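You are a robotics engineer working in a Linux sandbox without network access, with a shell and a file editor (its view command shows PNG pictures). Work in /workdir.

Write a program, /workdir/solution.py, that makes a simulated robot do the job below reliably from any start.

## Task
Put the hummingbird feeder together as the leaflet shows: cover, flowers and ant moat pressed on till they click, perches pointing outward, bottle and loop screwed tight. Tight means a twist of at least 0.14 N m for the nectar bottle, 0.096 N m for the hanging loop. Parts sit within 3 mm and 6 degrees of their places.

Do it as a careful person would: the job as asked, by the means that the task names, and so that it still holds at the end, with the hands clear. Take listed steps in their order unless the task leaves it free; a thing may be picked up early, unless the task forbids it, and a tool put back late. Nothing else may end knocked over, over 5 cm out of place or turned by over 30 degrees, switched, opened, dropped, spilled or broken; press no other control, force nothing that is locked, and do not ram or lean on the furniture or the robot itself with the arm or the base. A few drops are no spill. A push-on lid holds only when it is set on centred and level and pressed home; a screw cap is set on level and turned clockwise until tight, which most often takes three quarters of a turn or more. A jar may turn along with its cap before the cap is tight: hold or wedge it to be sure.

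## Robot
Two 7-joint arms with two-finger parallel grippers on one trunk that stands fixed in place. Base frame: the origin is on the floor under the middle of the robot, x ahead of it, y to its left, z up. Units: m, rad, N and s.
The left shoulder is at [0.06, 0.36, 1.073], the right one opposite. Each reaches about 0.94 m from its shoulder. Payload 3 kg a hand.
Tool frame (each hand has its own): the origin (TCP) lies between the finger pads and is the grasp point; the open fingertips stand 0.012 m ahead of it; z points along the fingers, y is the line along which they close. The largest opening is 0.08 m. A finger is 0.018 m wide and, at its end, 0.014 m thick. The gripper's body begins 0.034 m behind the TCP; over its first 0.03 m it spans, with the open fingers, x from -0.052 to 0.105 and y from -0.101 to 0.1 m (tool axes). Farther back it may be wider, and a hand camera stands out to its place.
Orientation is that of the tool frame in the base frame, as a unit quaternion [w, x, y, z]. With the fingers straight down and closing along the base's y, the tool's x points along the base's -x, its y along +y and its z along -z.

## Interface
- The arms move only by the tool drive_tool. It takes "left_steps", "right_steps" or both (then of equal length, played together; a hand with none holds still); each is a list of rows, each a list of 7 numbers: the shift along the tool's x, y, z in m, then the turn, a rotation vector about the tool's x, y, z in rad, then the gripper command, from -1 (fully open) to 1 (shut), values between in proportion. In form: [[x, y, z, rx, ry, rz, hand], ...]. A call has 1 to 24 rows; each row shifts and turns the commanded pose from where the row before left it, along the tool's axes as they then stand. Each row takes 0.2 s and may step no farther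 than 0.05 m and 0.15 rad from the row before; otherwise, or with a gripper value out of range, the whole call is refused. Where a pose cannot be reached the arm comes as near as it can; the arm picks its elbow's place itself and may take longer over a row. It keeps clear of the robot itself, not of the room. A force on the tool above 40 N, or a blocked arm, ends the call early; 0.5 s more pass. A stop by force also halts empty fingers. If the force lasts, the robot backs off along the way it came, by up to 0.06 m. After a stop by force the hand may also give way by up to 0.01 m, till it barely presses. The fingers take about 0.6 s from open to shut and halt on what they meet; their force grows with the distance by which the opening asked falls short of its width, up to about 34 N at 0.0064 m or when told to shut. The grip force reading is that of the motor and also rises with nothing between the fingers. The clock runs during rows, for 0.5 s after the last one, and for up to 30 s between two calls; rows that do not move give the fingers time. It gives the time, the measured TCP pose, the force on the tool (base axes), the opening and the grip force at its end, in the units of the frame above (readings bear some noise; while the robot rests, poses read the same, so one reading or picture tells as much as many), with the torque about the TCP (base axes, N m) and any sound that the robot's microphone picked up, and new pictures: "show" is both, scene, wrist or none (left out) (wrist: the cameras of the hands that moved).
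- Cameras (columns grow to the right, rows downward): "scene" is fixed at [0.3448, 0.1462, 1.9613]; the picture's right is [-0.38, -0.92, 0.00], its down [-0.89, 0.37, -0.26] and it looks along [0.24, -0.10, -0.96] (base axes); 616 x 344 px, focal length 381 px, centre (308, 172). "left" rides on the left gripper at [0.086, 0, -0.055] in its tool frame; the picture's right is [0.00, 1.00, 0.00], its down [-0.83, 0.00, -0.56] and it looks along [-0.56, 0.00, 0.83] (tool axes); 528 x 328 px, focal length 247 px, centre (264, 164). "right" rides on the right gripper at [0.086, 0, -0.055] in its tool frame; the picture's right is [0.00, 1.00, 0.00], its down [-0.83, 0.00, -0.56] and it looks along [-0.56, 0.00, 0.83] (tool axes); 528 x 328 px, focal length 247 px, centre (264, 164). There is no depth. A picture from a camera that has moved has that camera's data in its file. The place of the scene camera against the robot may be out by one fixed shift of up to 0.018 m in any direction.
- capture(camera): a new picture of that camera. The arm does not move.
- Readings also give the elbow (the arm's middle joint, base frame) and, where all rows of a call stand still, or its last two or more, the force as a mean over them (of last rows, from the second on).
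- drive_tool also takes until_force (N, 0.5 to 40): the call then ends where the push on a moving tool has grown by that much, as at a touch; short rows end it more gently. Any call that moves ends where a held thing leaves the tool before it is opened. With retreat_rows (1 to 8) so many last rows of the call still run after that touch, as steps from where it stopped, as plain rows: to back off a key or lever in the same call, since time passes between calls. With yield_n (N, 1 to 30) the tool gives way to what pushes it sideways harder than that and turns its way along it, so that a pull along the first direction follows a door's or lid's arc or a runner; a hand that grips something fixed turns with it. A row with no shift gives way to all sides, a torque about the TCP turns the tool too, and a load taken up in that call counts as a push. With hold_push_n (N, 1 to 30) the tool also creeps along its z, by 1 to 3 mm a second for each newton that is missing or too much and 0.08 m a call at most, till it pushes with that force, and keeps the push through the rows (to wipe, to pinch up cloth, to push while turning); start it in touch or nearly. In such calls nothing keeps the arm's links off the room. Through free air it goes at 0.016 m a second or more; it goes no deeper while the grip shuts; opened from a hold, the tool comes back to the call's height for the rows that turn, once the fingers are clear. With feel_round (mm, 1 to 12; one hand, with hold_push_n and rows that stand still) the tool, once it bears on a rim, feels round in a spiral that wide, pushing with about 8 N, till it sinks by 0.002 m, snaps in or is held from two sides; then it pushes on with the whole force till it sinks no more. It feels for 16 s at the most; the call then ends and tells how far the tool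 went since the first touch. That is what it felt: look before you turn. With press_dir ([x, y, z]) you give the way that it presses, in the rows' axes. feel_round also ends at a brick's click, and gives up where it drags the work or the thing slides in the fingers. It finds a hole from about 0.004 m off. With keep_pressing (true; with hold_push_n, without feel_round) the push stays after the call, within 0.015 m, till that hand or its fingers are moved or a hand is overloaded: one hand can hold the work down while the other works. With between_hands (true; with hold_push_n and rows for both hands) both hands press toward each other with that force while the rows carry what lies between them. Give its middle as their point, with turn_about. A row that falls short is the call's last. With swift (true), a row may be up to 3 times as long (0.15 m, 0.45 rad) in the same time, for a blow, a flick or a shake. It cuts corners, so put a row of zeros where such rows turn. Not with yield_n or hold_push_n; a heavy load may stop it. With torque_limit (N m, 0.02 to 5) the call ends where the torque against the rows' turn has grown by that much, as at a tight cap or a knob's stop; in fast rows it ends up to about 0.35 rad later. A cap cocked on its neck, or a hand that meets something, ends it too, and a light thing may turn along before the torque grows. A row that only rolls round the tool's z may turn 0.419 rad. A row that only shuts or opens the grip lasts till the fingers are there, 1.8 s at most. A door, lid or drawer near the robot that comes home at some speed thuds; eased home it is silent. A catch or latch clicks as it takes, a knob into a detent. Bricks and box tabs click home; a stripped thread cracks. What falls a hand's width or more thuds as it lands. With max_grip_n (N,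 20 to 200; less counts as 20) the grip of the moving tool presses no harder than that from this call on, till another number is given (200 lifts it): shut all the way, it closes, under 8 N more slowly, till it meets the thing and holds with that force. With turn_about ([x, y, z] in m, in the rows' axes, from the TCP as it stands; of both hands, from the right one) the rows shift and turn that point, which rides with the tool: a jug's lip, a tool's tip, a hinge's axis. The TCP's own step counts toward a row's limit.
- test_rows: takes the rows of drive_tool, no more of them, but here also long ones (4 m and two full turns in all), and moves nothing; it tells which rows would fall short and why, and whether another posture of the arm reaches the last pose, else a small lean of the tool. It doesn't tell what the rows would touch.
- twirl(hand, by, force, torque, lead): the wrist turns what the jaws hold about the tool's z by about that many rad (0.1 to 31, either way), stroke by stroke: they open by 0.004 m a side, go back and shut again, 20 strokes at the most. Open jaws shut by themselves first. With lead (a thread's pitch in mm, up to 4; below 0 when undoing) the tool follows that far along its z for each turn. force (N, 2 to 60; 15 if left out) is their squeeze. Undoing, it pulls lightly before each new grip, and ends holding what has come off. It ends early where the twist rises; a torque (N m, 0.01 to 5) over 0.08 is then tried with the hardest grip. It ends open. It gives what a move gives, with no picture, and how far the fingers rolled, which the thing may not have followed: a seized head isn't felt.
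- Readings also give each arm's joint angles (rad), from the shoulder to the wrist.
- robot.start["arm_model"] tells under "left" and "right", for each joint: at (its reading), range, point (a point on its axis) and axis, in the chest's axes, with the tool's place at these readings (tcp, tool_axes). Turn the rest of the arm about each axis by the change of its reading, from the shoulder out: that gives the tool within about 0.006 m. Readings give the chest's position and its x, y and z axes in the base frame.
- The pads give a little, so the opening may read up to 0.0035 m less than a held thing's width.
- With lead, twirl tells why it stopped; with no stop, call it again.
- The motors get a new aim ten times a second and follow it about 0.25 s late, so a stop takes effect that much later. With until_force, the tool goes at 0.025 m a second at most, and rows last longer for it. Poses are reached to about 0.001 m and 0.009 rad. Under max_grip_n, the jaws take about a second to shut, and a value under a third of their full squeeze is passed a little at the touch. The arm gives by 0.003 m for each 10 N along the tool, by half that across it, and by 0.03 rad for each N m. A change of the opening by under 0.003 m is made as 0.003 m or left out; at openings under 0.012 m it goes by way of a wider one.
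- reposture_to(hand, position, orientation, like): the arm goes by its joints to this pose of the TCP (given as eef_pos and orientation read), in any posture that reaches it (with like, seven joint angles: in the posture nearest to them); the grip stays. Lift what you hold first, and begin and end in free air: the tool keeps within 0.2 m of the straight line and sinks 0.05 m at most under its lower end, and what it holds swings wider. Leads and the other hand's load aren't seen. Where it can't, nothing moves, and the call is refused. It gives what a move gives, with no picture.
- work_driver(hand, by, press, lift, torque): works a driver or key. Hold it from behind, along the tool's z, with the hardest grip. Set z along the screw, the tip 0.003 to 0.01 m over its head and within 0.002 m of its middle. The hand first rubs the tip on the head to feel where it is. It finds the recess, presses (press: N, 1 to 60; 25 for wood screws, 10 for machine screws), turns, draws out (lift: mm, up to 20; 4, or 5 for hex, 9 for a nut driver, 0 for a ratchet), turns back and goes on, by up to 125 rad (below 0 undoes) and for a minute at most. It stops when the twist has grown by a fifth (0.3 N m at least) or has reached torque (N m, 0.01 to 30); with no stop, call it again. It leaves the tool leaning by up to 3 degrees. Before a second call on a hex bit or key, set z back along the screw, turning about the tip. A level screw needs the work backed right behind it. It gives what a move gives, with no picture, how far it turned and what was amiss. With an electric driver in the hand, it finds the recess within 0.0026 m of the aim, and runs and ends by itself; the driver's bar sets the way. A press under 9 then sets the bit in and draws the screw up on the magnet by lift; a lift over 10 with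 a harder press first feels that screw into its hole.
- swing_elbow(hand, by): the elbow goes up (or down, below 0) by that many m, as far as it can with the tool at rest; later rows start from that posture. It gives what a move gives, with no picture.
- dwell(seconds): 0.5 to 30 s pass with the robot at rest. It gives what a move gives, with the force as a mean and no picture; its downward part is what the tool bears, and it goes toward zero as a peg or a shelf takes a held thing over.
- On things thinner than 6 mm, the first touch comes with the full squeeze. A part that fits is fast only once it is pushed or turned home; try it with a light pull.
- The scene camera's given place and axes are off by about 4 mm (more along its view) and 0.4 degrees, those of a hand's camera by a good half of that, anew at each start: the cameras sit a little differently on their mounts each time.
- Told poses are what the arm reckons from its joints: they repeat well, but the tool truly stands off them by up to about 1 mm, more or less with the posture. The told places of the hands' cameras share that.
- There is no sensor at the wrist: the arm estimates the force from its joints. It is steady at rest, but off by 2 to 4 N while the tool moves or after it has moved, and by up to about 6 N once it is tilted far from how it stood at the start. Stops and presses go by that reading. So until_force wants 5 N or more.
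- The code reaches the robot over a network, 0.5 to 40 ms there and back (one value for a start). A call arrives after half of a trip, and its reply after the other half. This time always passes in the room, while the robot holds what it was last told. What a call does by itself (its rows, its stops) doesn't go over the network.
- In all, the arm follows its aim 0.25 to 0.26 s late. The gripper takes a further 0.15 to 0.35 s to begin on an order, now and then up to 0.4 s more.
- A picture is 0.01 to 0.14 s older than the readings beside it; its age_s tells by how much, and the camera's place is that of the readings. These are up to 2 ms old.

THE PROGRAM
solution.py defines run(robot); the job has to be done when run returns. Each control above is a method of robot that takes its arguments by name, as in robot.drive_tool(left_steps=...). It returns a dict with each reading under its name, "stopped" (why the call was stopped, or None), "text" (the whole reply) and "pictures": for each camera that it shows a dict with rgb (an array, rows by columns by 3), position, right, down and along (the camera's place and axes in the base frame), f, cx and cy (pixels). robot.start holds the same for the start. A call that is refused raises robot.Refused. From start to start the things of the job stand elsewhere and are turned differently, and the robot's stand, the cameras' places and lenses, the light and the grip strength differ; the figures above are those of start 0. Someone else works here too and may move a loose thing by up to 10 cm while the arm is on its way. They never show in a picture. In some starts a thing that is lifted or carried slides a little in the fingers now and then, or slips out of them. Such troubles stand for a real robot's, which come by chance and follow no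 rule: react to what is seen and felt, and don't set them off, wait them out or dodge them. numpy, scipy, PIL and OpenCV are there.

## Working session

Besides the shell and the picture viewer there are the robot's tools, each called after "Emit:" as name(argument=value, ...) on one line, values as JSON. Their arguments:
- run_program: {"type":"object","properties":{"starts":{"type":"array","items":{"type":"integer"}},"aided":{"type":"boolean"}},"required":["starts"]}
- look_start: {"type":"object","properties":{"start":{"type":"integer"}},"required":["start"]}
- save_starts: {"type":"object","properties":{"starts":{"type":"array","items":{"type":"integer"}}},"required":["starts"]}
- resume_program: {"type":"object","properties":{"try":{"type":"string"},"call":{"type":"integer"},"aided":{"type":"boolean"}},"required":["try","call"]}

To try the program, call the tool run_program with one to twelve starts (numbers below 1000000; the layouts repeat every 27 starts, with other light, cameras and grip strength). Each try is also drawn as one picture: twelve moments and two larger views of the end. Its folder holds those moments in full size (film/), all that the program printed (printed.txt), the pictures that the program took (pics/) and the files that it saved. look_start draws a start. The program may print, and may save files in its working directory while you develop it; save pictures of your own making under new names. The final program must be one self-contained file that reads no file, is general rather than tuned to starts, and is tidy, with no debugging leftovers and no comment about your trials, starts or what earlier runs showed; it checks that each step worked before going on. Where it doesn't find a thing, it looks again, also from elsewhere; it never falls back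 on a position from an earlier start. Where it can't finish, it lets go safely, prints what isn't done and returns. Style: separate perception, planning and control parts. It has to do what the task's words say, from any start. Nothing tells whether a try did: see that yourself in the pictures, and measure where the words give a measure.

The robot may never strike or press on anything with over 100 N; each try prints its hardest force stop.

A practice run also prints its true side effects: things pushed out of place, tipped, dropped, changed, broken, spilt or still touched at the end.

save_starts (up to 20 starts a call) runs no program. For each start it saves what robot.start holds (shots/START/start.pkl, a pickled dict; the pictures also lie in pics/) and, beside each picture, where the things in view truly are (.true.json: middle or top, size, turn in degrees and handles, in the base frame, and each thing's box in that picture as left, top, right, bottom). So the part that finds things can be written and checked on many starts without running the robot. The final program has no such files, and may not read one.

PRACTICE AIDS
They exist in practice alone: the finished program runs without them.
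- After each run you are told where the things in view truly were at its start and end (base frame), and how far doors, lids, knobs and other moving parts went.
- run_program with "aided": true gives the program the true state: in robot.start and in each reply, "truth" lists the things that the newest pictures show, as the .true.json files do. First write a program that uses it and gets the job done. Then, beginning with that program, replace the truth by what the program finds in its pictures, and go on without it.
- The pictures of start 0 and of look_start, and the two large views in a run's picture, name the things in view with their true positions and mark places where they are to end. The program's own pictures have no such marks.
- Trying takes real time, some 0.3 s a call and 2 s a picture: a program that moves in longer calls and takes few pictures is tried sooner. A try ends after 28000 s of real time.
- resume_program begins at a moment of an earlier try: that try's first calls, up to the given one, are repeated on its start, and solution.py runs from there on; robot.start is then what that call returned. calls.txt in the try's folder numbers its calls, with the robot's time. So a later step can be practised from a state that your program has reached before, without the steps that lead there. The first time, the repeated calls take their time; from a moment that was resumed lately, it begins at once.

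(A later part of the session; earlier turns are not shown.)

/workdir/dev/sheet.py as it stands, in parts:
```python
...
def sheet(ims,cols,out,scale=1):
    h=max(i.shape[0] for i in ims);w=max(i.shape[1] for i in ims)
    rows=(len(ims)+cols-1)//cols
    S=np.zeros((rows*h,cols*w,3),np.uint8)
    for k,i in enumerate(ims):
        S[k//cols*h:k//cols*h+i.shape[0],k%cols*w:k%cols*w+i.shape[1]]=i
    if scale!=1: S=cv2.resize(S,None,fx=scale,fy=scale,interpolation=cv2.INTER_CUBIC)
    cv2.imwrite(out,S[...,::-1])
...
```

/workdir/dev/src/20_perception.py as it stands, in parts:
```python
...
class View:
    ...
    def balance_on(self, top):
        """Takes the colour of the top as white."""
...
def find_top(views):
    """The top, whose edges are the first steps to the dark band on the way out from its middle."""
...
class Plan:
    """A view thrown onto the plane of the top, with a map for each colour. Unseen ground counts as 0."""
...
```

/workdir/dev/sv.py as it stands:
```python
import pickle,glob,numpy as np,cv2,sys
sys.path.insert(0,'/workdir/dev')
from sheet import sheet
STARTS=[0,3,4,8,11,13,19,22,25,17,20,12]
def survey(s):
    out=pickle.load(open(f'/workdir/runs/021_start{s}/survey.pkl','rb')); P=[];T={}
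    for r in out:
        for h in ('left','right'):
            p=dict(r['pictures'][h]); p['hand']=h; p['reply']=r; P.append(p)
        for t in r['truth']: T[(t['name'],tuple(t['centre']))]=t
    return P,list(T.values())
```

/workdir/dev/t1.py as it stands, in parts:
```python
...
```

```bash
        labels, colours = np.zeros(size[::-1], np.uint8), sorted({solid.colour for solid in solids})
        for solid, corners in zip(solids, cells):
            labels[fill(labels.shape, [corners - low])] = colours.index(solid.colour) + 1
        slack = round(slack / self.STEP)
        score = seen = 0
        for label, colour in enumerate(colours, 1):
            stencil = (labels == label).astype(np.float32)
            image = window(self.maps[colour], low - slack, size + 2 * slack)
            if ignored is not None:
                image = image * (1 - window(ignored, low - slack, size + 2 * slack))
            emphasis = 4 if colour == "red" and colours[0] == "clear" and len(parts) == 1 else 1
            score = score + emphasis * cv2.matchTemplate(image, stencil, cv2.TM_CCORR)
            seen = seen + cv2.matchTemplate((image != 0).astype(np.float32), stencil, cv2.TM_CCORR)
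        row, column = np.unravel_index(score.argmax(), score.shape)
        rise = np.mean([solid.points[:, 2].mean() for solid in solids]) - self.top.height
        shift = self.point((column, row), rise) - self.point((slack, slack), rise)
        return score[row, column], np.count_nonzero(labels), seen[row, column], shift

    def blobs(self, colour, ignored):
        """The middles of the patches of a colour."""
        mask = ((self.maps[colour] > 0) & ~ignored).astype(np.uint8)
        if colour == "clear":
            mask = cv2.morphologyEx(cv2.morphologyEx(mask & self.on_top, cv2.MORPH_CLOSE, disc(3)), cv2.MORPH_OPEN, disc(6))
        patches = cv2.dilate(mask, disc(2))
        count, labels, _, centres = cv2.connectedComponentsWithStats(patches)
        areas = np.bincount(labels.ravel(), mask.ravel(), count) * self.STEP ** 2
        least = {"red": 20e-4, "clear": 12e-4, "green": 6e-4, "yellow": 1.5e-4, "black": 1.2e-4}[colour]
        return [centre for centre, area in zip(centres[1:], areas[1:]) if area > least]

    def identify(self, kind, cell, ignored):
        """The best pose for a part of this kind at a patch."""
        middle = moved(kind.rest, kind.cloud).mean(axis=0)
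        spot = self.point(cell, middle[2]) * (1, 1, 0) + self.top.height * Z
        slack = 0.008 + 0.35 * kind.radius

        def attempt(yaw):
            pose = frame(spot) @ turn(Z, yaw) @ frame(-middle * (1, 1, 0)) @ kind.rest
            score, area, seen, shift = self.match([Part(kind, pose)], slack, ignored)
            return score, yaw, area, seen, shifted(pose, shift)

        step = kind.symmetry / (18 if kind.symmetry == 360 else 9)
        best = max(map(attempt, np.arange(0, kind.symmetry, step) if step else [0]), key=lambda item: item[0])
        if step:
            best = max(best, *map(attempt, best[1] + step * np.array([-0.5, -0.25, 0.25, 0.5])), key=lambda item: item[0])
        score, _, area, seen, pose = best
        return score, Sighting(kind, pose, score / max(seen, 0.5 * area), score / area)

    def sightings(self, known=(), kinds=KINDS):
        """The parts that the view shows besides those known."""
        ignored, found = self.cover(known, grow=3), []
        for colour in dict.fromkeys(kind.colour for kind in kinds):
            for cell in self.blobs(colour, ignored):
                if self.top.inset(self.point(cell, 0.015)) < -0.01:
                    continue
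                _, sighting = max((self.identify(kind, cell, ignored) for kind in KINDS if kind.colour == colour),
                                  key=lambda item: item[0])
                if sighting.quality > 0.2 and sighting.kind in kinds:
                    distance = np.linalg.norm(sighting.pose[:3, 3] - self.view.eye)
                    found.append(sighting._replace(weight=sighting.weight / distance ** 0.5))
        return found


def window(image, low, size):
    """A cut-out of an image, zero beyond its borders."""
    shift = np.array([[1, 0, -low[0]], [0, 1, -low[1]]], np.float32)
    source = image.view(np.uint8) if image.dtype == bool else image
    return cv2.warpAffine(source, shift, tuple(int(n) for n in size), flags=cv2.INTER_NEAREST).astype(np.float32)


def merge(sightings, wanted):
    """Parts from the sightings of several views: of each kind the wanted number, the best supported first."""
    groups = []
    for sighting in sorted(sightings, key=lambda item: -item.weight):
        spot = moved(sighting.pose, sighting.kind.cloud.mean(axis=0))
        near = [group for centre, group in groups if group[0].kind.colour == sighting.kind.colour
                and apart(centre, spot) < max(0.02, 0.7 * sighting.kind.radius)]
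        if near:
            near[0].append(sighting)
        else:
            groups.append((spot, [sighting]))
    votes = []
    for _, group in groups:
        kind = max(KINDS, key=lambda kind: sum(item.weight ** 3 for item in group if item.kind is kind))
        votes.append((sum(item.weight for item in group), next(item for item in group if item.kind is kind)))
    votes.sort(key=lambda vote: -vote[0])
    return [Part(kind, item.pose) for kind, count in wanted.items()
            for item in [item for _, item in votes if item.kind is kind][:count]]


# ---------------------------------------------------------------- measuring a pose from outlines

Fit = namedtuple("Fit", "motion mount support points")

ON_TOP = (0.01, 0.01, 0, 0, 0, 0.3)     # how far a pose may be off: along x, y, z and about them (rad)


def outline(view, solids):
    """Samples of the sharp outlines that no other of the solids covers: points, pixels, normals, colours."""
    samples, normals, offsets, starts = [], [], [], [0]
    for index, solid in enumerate(solids):
        pixels = view.project(solid.points)
        order = cv2.convexHull(pixels.astype(np.float32), returnPoints=False)[:, 0]
        corners, points = pixels[order], solid.points[order]
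        sides = np.roll(corners, -1, axis=0) - corners
        lengths = np.maximum(np.linalg.norm(sides, axis=1), 1e-9)
        outward = sides[:, ::-1] * (1, -1) / lengths[:, None]
        normals.append(outward)
        offsets.append((corners * outward).sum(axis=1))
        starts.append(starts[-1] + len(corners))
        if solid.sharp:
            ends = np.cumsum(lengths)
            along = np.arange(0.7, ends[-1], max(1.5, ends[-1] / 300))
            k = np.searchsorted(ends, along)
            share = (1 - (ends[k] - along) / lengths[k])[:, None]
            samples.append((points[k] + (np.roll(points, -1, axis=0) - points)[k] * share, outward[k],
                            np.full(len(k), index)))
    points, outward, owner = (np.concatenate(column) for column in zip(*samples))
    pixels = view.project(points)
    free = view.shows(pixels, 3)
    for gap in (0.2, 2.0):
        outside = np.maximum.reduceat((pixels + gap * outward) @ np.vstack(normals).T - np.concatenate(offsets),
                                      starts[:-1], axis=1) > 0
        outside[np.arange(len(owner)), owner] = True
        free &= outside.all(axis=1)
    return points[free], pixels[free], outward[free]


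def clutter(view, others, colour):
    """For each pixel the height up to which an outline of this colour cannot be trusted there."""
    heights = np.zeros(view.rgb.shape[:2], np.float32)
    solids = [(np.inf if solid.colour == colour else solid.points[:, 2].max(), solid.points)
              for part in others if view.local(part.position)[2] > 0 for solid in part.solids()]
    for height, points in sorted(solids, key=lambda item: item[0]):
        corners = np.round(np.clip(view.project(points), -8000, 8000)).astype(np.int32)
        cv2.fillConvexPoly(heights, cv2.convexHull(corners), min(float(height), 9.0))
    return np.where(view.finger_mask, 9.0, cv2.dilate(heights, disc(2)))


def find_edges(view, colour, pixels, outward, reach):
    """Along each normal, the offset and the strength of the nearest strong step down in contrast."""
    along = np.arange(-reach - 1, reach + 1.01, 0.5)
    lines = pixels[:, None] + outward[:, None] * along[:, None]
    sideways = outward[:, None, ::-1] * (0.7, -0.7)
    profiles = sum(contrast(sample(view.balanced, lines + k * sideways), colour) for k in (-1, 0, 1)) / 3
    fall, places = profiles[:, :-3] - profiles[:, 3:], (along[:-3] + along[3:]) / 2
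    k = (fall * np.exp(-0.5 * (places / (1.2 * reach)) ** 2)).argmax(axis=1).clip(1, len(places) - 2)
    before, peak, after = (fall[np.arange(len(k)), k + step] for step in (-1, 0, 1))
    fine = np.clip(0.5 * (before - after) / np.minimum(before - 2 * peak + after, -1e-6), -1, 1)
    return places[k] + 0.5 * fine, np.where(peak >= 0.8 * np.maximum(before, after), peak, 0)


def fit_outlines(views, parts, others, pivot, spread=ON_TOP, reaches=(8, 5, 3, 2, 2), mount_spread=(0,) * 6):
    """The rigid motion that lays the parts' outlines on the edges in the views.

    The spreads tell how far the parts (in the pivot's frame) and the camera's mount may be off.
    Support is the share of the outlines that lies on an edge afterwards.
    """
    solids = [solid for part in parts for solid in part.solids()]
    colours = sorted({solid.colour for solid in solids if solid.sharp})
    limits = {(view, colour): clutter(view, list(others) + [part for part in parts if part.kind.colour != colour
                                                            and len(parts) > 1], colour)
              for view in views for colour in colours}
    spreads, state = np.array([*spread, *mount_spread], float), np.zeros(12)
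    cameras = [view.camera for view in views]
    support = count = 0
    for reach in (*reaches, None):
        motion = pivot @ frame(state[:3], rotation(state[3:6])) @ inverse(pivot)
        mount = frame(state[6:9], rotation(state[9:]))
        rows, offsets, strengths = [np.zeros((0, 12))], [np.zeros(0)], [np.zeros(0)]
        for view, camera in zip(views, cameras):
            view.camera = camera @ mount
            for colour in colours:
                points, pixels, outward = outline(view, [solid._replace(points=moved(motion, solid.points))
                                                         for solid in solids if solid.colour == colour])
                column, row = pixels.round().astype(int).T
                keep = limits[view, colour][row, column] < points[:, 2] + 0.001
                points, pixels, outward = points[keep], pixels[keep], outward[keep]
                if not len(points):
                    continue
                offset, strength = find_edges(view, colour, pixels, outward, reach or 2)
                local = view.local(points)
                slope = np.c_[outward, -(outward * local[:, :2]).sum(axis=1) / local[:, 2]] * view.focal / local[:, 2:]
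                pull = slope @ view.camera[:3, :3].T
                lever = points - moved(motion, pivot[:3, 3])
                rows.append(np.c_[pull @ pivot[:3, :3], np.cross(lever, pull) @ pivot[:3, :3],
                                  -slope, -np.cross(local, slope)])
                offsets.append(offset)
                strengths.append(strength / max(0.3 * np.percentile(strength, 75), 0.025))
            view.camera = camera
        rows, offsets, found = np.vstack(rows) * spreads, np.concatenate(offsets), np.concatenate(strengths) > 1
        count, support = len(found), np.sum(found & (np.abs(offsets) < 0.9)) / max(len(found), 1)
        if reach is None or found.sum() < 8:
            break
        rows, offsets, step = rows[found], offsets[found], np.zeros(12)
        prior = state / np.maximum(spreads, 1e-12)
        for scale in (reach / 2, reach / 4, reach / 5):
            weights = 0.5 / (1 + ((offsets - rows @ step) / scale) ** 2)
            step = np.linalg.solve(rows.T * weights @ rows + np.eye(12), rows.T * weights @ offsets - prior)
        state += step * spreads
    return Fit(motion, mount, support, count)


E
cat > ../build.py <<'E'
import glob,sys
src=''.join(open(f).read() for f in sorted(glob.glob('/workdir/dev/src/*.py')))
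open('/workdir/dev/prog.py','w').write(src.rstrip()+'\n')
if len(sys.argv)>1:
    tail=open(sys.argv[1]).read() if sys.argv[1]!='final' else ''
    open('/workdir/solution.py','w').write(src.rstrip()+'\n'+tail)
E
cat > ../t1.py <<'E'
import sys,time; sys.path.insert(0,'/workdir/dev')
from sv import *
from prog import *
def mkview(p,r=None,h=None):
    r=r or p['reply']; h=h or p['hand']; q=r[h+'_orientation']
    tool=frame(r[h+'_eef_pos'],Rotation.from_quat([*q[1:],q[0]]).as_matrix())
    return View(p['rgb'],p['f'],(p['cx'],p['cy']),frame(p['position'],np.c_[p['right'],p['down'],p['along']]),[moved(tool,s) for s in finger_shapes(r[h+'_width'])])
def truth_foot(t):
    k=[k for k in KINDS if k.name in t['name']]
    if not k: return None
    k=k[0]; c=np.array(t['centre']); yaw=t['yaw']
    if k is PERCH: c=c-polar(0.011,yaw)
    if k is FLOWER: yaw-=90
    if k is BOTTLE or k is LOOP: yaw-=90
    return k,c,yaw
def report(parts,T):
    out=[]
    for t in T:
        a=truth_foot(t)
        if not a: continue
        k,c,yaw=a; cand=[p for p in parts if p.kind is k]
        if not cand: out.append(k.name+':MISSING'); continue
        p=min(cand,key=lambda p:apart(p.footing[:3,3],c)); f=p.footing
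        out.append('%s:%.0f,%.0f'%(k.name[:3],1000*apart(f[:3,3],c),wrapped(azimuth(f[:3,0])-yaw,k.symmetry) if k.symmetry else 0))
    return ' '.join(sorted(out))
if __name__=='__main__':
  for s in STARTS:
    P,T=survey(s); V=[mkview(p) for p in P]; L=np.array([t for t in T if 'leaflet' in t['name']][0]['centre']); t0=time.time()
    top=find_top(V); t1=time.time()
    print(s,'h %.4f'%top.height,'yaw %.1f'%azimuth(top.pose[:3,0]),'corner',np.round(top.pose[:2,3]-L[:2],3),'size',np.round(top.size,3),'leaf',np.round(top.leaflet[:3,:2]-L[:2],3).ravel(),'%.1fs'%(t1-t0))
    S=[]
    for v in V: v.balance_on(top); S+=Plan(v,top).sightings()
    parts=merge(S,{k:k.count for k in KINDS}); print('    ',len(S),report(parts,T),'%.1fs'%(time.time()-t1))
E
cd /workdir; python dev/build.py; python dev/t1.py
```

```text
0 h 0.8860 yaw 0.1 corner [-0.306 -0.685] size [0.42  0.909] leaf [-0.094 -0.235 -0.102  0.2    0.051  0.202] 2.0s
     61 base:MISSING bot:5,-92 cov:212,0 flo:2,-31 flo:2,-31 flo:3,35 flo:5,2 loo:5,162 moa:3,0 per:2,-1 per:2,1 per:3,2 per:3,5 4.1s
3 h 0.8840 yaw 0.3 corner [-0.304 -0.686] size [0.423 0.906] leaf [-0.088 -0.613 -0.106  0.223  0.05   0.226] 1.8s
     50 base:MISSING bot:414,-165 cov:6,0 flo:10,28 flo:2,3 flo:5,32 flo:8,9 loo:8,-155 moa:5,0 per:1,-1 per:3,-2 per:5,1 per:7,-1 3.2s
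4 h 0.8880 yaw 0.6 corner [-0.304 -0.685] size [0.42  0.906] leaf [-0.099 -0.245 -0.104  0.201  0.052  0.203] 1.8s
     64 bas:4,0 bot:11,90 cov:2,0 flo:3,-17 flo:3,18 flo:4,-4 flo:4,24 loo:2,0 moa:2,0 per:3,6 per:5,-2 per:5,0 per:5,1 3.9s
8 h 0.8860 yaw -0.5 corner [-0.311 -0.679] size [0.42 0.9 ] leaf [-0.101 -0.208 -0.097  0.216  0.06   0.214] 1.8s
     58 bas:1,-2 bot:379,174 cov:1,0 flo:2,16 flo:2,23 flo:2,9 flo:3,-20 loo:2,2 moa:2,0 per:1,-1 per:2,-3 per:3,1 per:3,1 4.2s
11 h 0.8860 yaw -0.4 corner [-0.31  -0.681] size [0.42 0.9 ] leaf [-0.104 -0.233 -0.101  0.197  0.054  0.195] 1.9s
     71 base:MISSING bot:15,99 cov:3,0 flo:3,-29 flo:3,11 flo:3,16 flo:5,-33 loo:2,17 moa:1,0 per:1,3 per:3,2 per:4,-2 per:4,-4 4.6s
13 h 0.8820 yaw -0.2 corner [-0.309 -0.683] size [0.426 0.909] leaf [-0.1    0.226 -0.101 -0.212  0.055 -0.213] 1.9s
     64 base:MISSING bot:14,92 cov:253,0 flo:1,-11 flo:11,-29 flo:4,-18 flo:4,30 loo:6,0 moa:2,0 per:3,-4 per:3,2 per:4,0 per:4,3 4.3s
19 h 0.8840 yaw 0.2 corner [-0.307 -0.681] size [0.417 0.9  ] leaf [-0.099 -0.216 -0.101  0.22   0.055  0.22 ] 1.8s
     60 base:MISSING bot:2,-89 cov:3,0 flo:1,-16 flo:1,3 flo:2,-13 flo:3,-14 loo:4,0 moa:2,0 per:2,-1 per:2,-3 per:2,0 per:3,1 3.5s
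22 h 0.8860 yaw -0.5 corner [-0.309 -0.66 ] size [0.417 0.9  ] leaf [-0.094  0.224 -0.116 -0.616  0.041 -0.62 ] 1.8s
     52 base:MISSING bot:172,-19 cov:2,0 flo:1,0 flo:2,11 flo:3,-7 flo:3,6 loo:1,-2 moa:3,0 per:2,-3 per:2,3 per:2,3 per:289,-75 3.0s
25 h 0.8860 yaw -0.6 corner [-0.312 -0.677] size [0.417 0.9  ] leaf [-0.097 -0.211 -0.1    0.222  0.054  0.223] 1.8s
     69 base:MISSING bot:2,-91 cov:264,0 flo:1,-10 flo:1,-12 flo:1,-19 flo:3,-23 loo:3,6 moa:1,0 per:1,-1 per:1,-3 per:2,-3 per:4,-5 4.1s
17 h 0.8860 yaw 0.7 corner [-0.302 -0.659] size [0.414 0.894] leaf [-0.097  0.221 -0.099 -0.207  0.054 -0.208] 1.7s
     59 base:MISSING bot:4,-90 cov:4,0 flo:1,-13 flo:1,8 flo:2,-35 flo:80,-31 loo:8,144 moa:4,0 per:1,1 per:2,-1 per:3,2 per:4,4 3.7s
20 h 0.8880 yaw -0.3 corner [-0.309 -0.678] size [0.411 0.897] leaf [-0.101 -0.212 -0.099  0.219  0.057  0.218] 1.8s
     60 base:MISSING bot:3,-88 cov:4,0 flo:11,-32 flo:2,-15 flo:2,15 flo:6,2 loo:3,1 moa:5,0 per:1,-3 per:2,2 per:3,-2 per:5,-2 3.6s
12 h 0.8860 yaw -0.0 corner [-0.305 -0.689] size [0.42  0.909] leaf [-0.098  0.222 -0.099 -0.212  0.056 -0.212] 1.8s
     62 bas:6,-1 bot:10,91 cov:2,0 flo:1,-9 flo:1,18 flo:2,5 flo:3,14 loo:3,2 moa:4,0 per:1,3 per:2,-0 per:2,-1 per:5,-4 3.4s
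```

```bash
cd /workdir; cat > dev/t2.py <<'E'
from t1 import *
ims=[]
for s,i in ((3,7),(8,7),(22,5),(13,7),(25,5),(0,5)):
    P,T=survey(s); V=[mkview(p) for p in P]; top=find_top(V); v=V[i]; v.balance_on(top); pl=Plan(v,top)
    m=pl.maps; im=np.dstack([np.maximum(m['red'],m['yellow']),np.maximum(m['green'],m['yellow']),m['clear']]).clip(0,1)*255
    im=np.maximum(im,(m['black'][...,None]>0)*160); im[~pl.seen]=40
    im=im.astype(np.uint8).transpose(1,0,2)[::-1,::-1][:400,250:]
    ims+= [im.copy(),v.rgb[::-1,::-1]]
sheet(ims,4,'dev/a.png',0.8)
E
python dev/t2.py
```

```text
(no output)
```

View /workdir/dev/a.png

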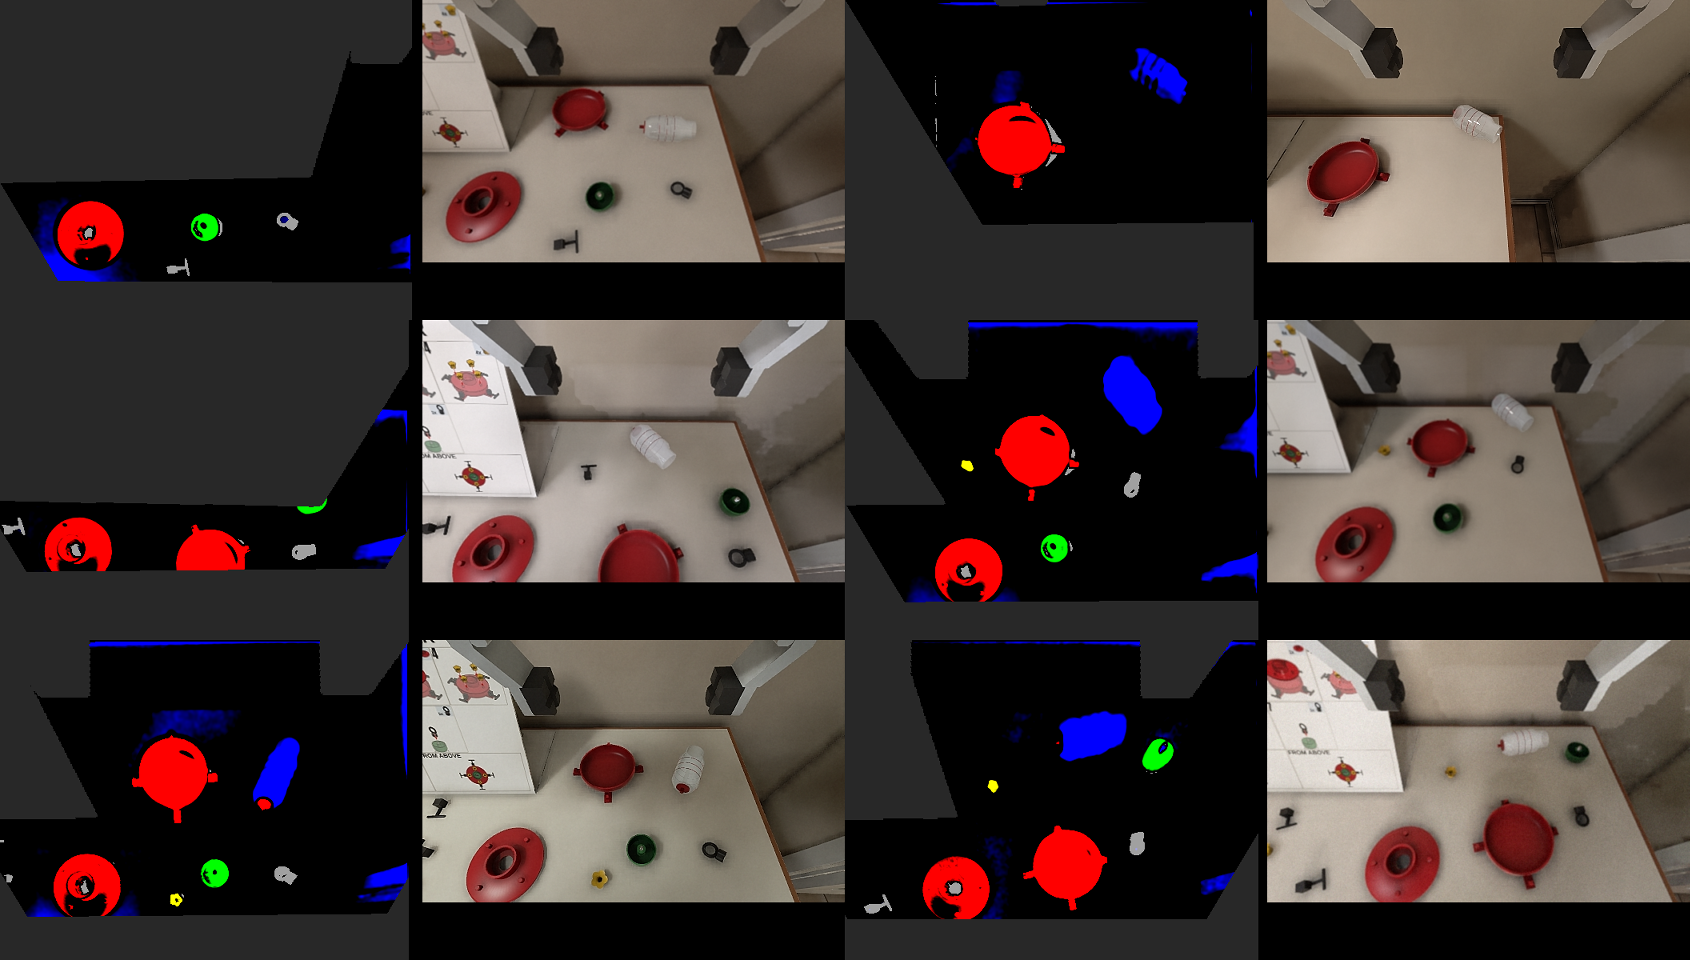

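```bash
cd /workdir && ls && ls dev dev/src runs && cat dev/build.py && cat dev/src/00_geometry.py dev/src/10_parts.py
```

```text
dev
pics
runs
shots
solution.py
start0
dev:
a.png
b.png
build.py
caps.py
fit0.py
h1.py
lib0.py
lib1.py
m1.py
m2.py
m3.py
m4.py
m5.py
o1.py
prog.py
scene0.png
scene1.png
scene2.png
sheet.py
src
sv.py
t1.py
t2.py
tab.py
x1.pkl
x2.pkl
x3.pkl
x5.pkl

dev/src:
00_geometry.py
10_parts.py
20_perception.py

runs:
002_start1
004_start0
005_start0
006_start0
007_start0
008_start0
009_start0
010_start0
011_start0
012_start0
013_start0
014_start0
015_start0
016_start0
017_start0
018_start0
019_start0
020_start0
021_start0
021_start11
021_start12
021_start13
021_start17
021_start19
021_start20
021_start22
021_start25
021_start3
021_start4
021_start8
022_start8
023_start8
import glob,sys
src=''.join(open(f).read() for f in sorted(glob.glob('/workdir/dev/src/*.py')))
open('/workdir/dev/prog.py','w').write(src.rstrip()+'\n')
if len(sys.argv)>1:
    tail=open(sys.argv[1]).read() if sys.argv[1]!='final' else ''
    open('/workdir/solution.py','w').write(src.rstrip()+'\n'+tail)
"""Puts the hummingbird feeder together in the order of its leaflet.

Perception  finds the top, the leaflet and the parts in the hand cameras' pictures.
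Planning    chooses grasps, places and ways that the arms reach and that touch nothing else.
Control     moves the arms, picks, presses and screws, and checks every step.

Lengths are in metres and angles in degrees. A pose is a 4 x 4 matrix.
"""
import itertools
import math
from collections import namedtuple
from functools import cached_property

import cv2
import numpy as np
from scipy.spatial.transform import Rotation

# ======================================================================================
# Geometry
# ======================================================================================

X, Y, Z = np.eye(3)


def frame(position=(0, 0, 0), axes=np.eye(3)):
    pose = np.eye(4)
    pose[:3, :3], pose[:3, 3] = axes, position
    return pose


def rotation(vector):
    """The rotation matrix of a rotation vector given in rad."""
    return cv2.Rodrigues(np.asarray(vector, float))[0]


def rotation_vector(axes):
    return Rotation.from_matrix(axes).as_rotvec()


def turn(axis, angle):
    return frame(axes=rotation(axis * math.radians(angle)))


def inverse(pose):
    return frame(-pose[:3, 3] @ pose[:3, :3], pose[:3, :3].T)


def moved(pose, points):
    return points @ pose[:3, :3].T + pose[:3, 3]


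def shifted(pose, shift):
    return frame(shift) @ pose


def turned(pose, angle, centre=None):
    """The pose turned about the vertical through a centre, by default its own origin."""
    centre = pose[:3, 3] if centre is None else centre
    return frame(centre) @ turn(Z, angle) @ frame(-centre) @ pose


def azimuth(vector):
    return math.degrees(math.atan2(vector[1], vector[0]))


def polar(radius, angle):
    return radius * np.array([math.cos(math.radians(angle)), math.sin(math.radians(angle)), 0])


def wrapped(angle, period=360):
    return (angle + period / 2) % period - period / 2


def unit(vector):
    return vector / max(np.linalg.norm(vector), 1e-12)


def angle_between(a, b):
    return math.degrees(math.acos(np.clip(unit(a) @ unit(b), -1, 1)))


def apart(a, b):
    """The horizontal distance between two points."""
    return math.hypot(a[0] - b[0], a[1] - b[1])


def box(xs, ys, zs):
    return np.array(list(itertools.product(xs, ys, zs)), float)


def lathe(profile, sides=48):
    """Points on the rings (radius, height) of a body of revolution."""
    a = np.arange(sides) * 2 * np.pi / sides
    return np.vstack([np.c_[r * np.cos(a), r * np.sin(a), np.full(sides, z)] for r, z in profile])


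def capsule(a, b, radius):
    k = np.arange(48) + 0.5
    z = 1 - k / 24
    ball = radius * np.c_[np.sqrt(1 - z * z) * np.cos(2.4 * k), np.sqrt(1 - z * z) * np.sin(2.4 * k), z]
    return np.vstack([ball + a, ball + b])


def around(points, count):
    return [moved(turn(Z, 360 * k / count), points) for k in range(count)]


# ======================================================================================
# The parts of the kit and the gripper
# ======================================================================================

# A convex piece. Only the outlines of sharp pieces are used to measure a pose.
Solid = namedtuple("Solid", "points colour sharp", defaults=[True])

TAB_RADIUS = 0.0738     # of the square pegs on the base's four tabs
PEG_RADIUS = 0.046      # of the four round pegs on the cover
PEG = lathe([(0.0035, 0.010), (0.0035, 0.017)], 24) + PEG_RADIUS * X
RING_HEIGHT = 0.0252    # of the middle of the loop's ring over the mouth of its nut
RING = [RING_HEIGHT * Z + 0.0115 * np.array([math.cos(a), 0, math.sin(a)]) for a in np.arange(17) * np.pi / 8]


class Kind:
    """A kind of part. Its origin is the middle of its underside as it sits in the feeder."""

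    def __init__(self, name, count, colour, symmetry, solids, rest=np.eye(4)):
        self.name, self.count, self.colour, self.solids = name, count, colour, solids
        self.symmetry = symmetry    # the turn after which it looks the same as it lies; 0 if round
        self.rest = rest            # its pose as it lies, from the point of the top under its middle
        self.points = np.vstack([solid.points for solid in solids])
        self.radius = np.linalg.norm(moved(rest, self.points)[:, :2], axis=1).max()

    @cached_property
    def cloud(self):
        """Points a few millimetres apart that fill the part."""
        random = np.random.default_rng(0)
        mixed = [self.points]
        for solid in self.solids:
            a, b = solid.points[random.integers(len(solid.points), size=(2, 3000))]
            mixed.append(a + (b - a) * random.random((3000, 1)))
        mixed = np.vstack(mixed)
        step = 0.003 if self.radius < 0.035 else 0.007
        return mixed[np.unique(np.round(mixed / step), axis=0, return_index=True)[1]]


BASE = Kind("base", 1, "red", 90, [
    Solid(lathe([(0.062, 0.025), (0.062, 0.0257)], 96), "red"),
    Solid(lathe([(0.056, 0.001), (0.0612, 0.010), (0.0615, 0.024)]), "red", False),
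    *(Solid(tab, "red") for tab in around(box((0.05, 0.0812), (-0.0074, 0.0074), (0, 0.0059)), 4)),
    *(Solid(peg, "red") for peg in around(box((-0.0028, 0.0028), (-0.0028, 0.0028), (0.006, 0.0169))
                                          + TAB_RADIUS * X, 4))])
PERCH = Kind("perch", 4, "black", 360, [
    Solid(box((-0.0067, 0.0067), (-0.0068, 0.0068), (0.0002, 0.0166)), "black"),
    Solid(box((0, 0.0265), (-0.0021, 0.0021), (0.0004, 0.0045)), "black"),
    Solid(capsule((0.0265, -0.0155, 0.0025), (0.0265, 0.0155, 0.0025), 0.0025), "black")])
COVER = Kind("cover", 1, "red", 0, [
    Solid(lathe([(0.0628, 0.007), (0.0628, 0.008)], 96), "red"),
    Solid(lathe([(0.058, 0.001), (0.061, 0.010)]), "red", False),
    Solid(lathe([(0.0245, 0.010), (0.0245, 0.027)]), "red", False),
    *(Solid(peg, "red", False) for peg in around(PEG, 4))])
FLOWER = Kind("flower", 4, "yellow", 72, [
    Solid(lathe([(0.0088, 0.0003), (0.0088, 0.0113)], 32), "yellow"),
    *(Solid(petal, "yellow") for petal in around(lathe([(0.006, 0.0123), (0.006, 0.0141)], 24) + 0.0076 * X, 5))])
BOTTLE = Kind("bottle", 1, "clear", 360, [
    Solid(lathe([(0.0212, 0), (0.0212, 0.0194)]), "clear"),
    Solid(lathe([(0.0212, 0.0194), (0.028, 0.0306), (0.028, 0.0932), (0.0209, 0.1059)]), "clear"),
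    Solid(lathe([(0.0136, 0.1059), (0.0136, 0.1085)]), "red"),
    Solid(lathe([(0.0035, 0.1085), (0.0035, 0.118)], 24), "red")],
    rest=frame((-0.059, 0, 0.0277)) @ turn(Y, 90))
MOAT = Kind("moat", 1, "green", 0, [
    Solid(lathe([(0.026, 0.018), (0.026, 0.0231)], 64), "green"),
    Solid(lathe([(0.021, 0), (0.0255, 0.008), (0.0257, 0.018)]), "green", False),
    Solid(lathe([(0.003, 0.026), (0.003, 0.035)], 16), "metal", False)])
LOOP = Kind("loop", 1, "black", 360, [
    Solid(lathe([(0.0098, 0), (0.0098, 0.0113)], 24), "black"),
    *(Solid(capsule(a, b, 0.0026), "black") for a, b in zip(RING, RING[1:]))],
    rest=frame((-0.018, 0, 0.0133)) @ turn(Y, 106) @ turn(Z, 90))
KINDS = (BASE, PERCH, COVER, FLOWER, BOTTLE, MOAT, LOOP)


class Part:
    def __init__(self, kind, pose):
        self.kind, self.pose = kind, pose

    @property
    def position(self):
        return self.pose[:3, 3]

    @property
    def footing(self):
        """For a part that lies on the top: the level frame under its middle."""
        return self.pose @ inverse(self.kind.rest)

    def solids(self):
        return [solid._replace(points=moved(self.pose, solid.points)) for solid in self.kind.solids]


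CAMERA = np.array([0.086, 0, -0.055])       # in the tool's frame
CAMERA_AIM = np.array([-0.562, 0, 0.827])
FULL_OPENING = 0.08


def finger_shapes(opening):
    """The fingers' pads and shanks as convex pieces in the tool's frame."""
    pad = box((-0.0095, 0.0095), (-0.0005, 0.0145), (-0.0065, 0.0125))
    shank = np.vstack([box((-0.01, 0.01), (0.007, 0.016), (-0.004,)),
                       box((-0.011, 0.011), (0.011, 0.028), (-0.02, -0.04))])
    return [(piece + opening / 2 * Y) * (1, side, 1) for piece in (pad, shank) for side in (-1, 1)]


def gripper_boxes(opening):
    """The gripper as boxes [box, axis, low or high] in the tool's frame; the first two are the pads."""
    half = opening / 2
    fingers = [((-0.009, 0.009), sorted((side * (half + inner), side * (half + outer))), span)
               for inner, outer, span in ((0, 0.014, (-0.006, 0.012)), (0.008, 0.026, (-0.034, -0.008)))
               for side in (-1, 1)]
    return np.array(fingers + [
        ((-0.021, 0.021), (-0.101, 0.101), (-0.066, -0.034)),       # body
        ((-0.032, 0.032), (-0.101, 0.101), (-0.107, -0.066)),
        ((-0.052, -0.020), (-0.019, 0.019), (-0.078, -0.042)),      # box on its back
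        ((0.073, 0.106), (-0.015, 0.015), (-0.078, -0.044)),        # camera
        ((0.030, 0.080), (-0.005, 0.005), (-0.097, -0.065)),        # camera's stalk
        ((-0.025, 0.025), (-0.090, 0.090), (-0.150, -0.107)),       # wrist
        ((-0.046, 0.046), (-0.046, 0.046), (-0.270, -0.107))])
```

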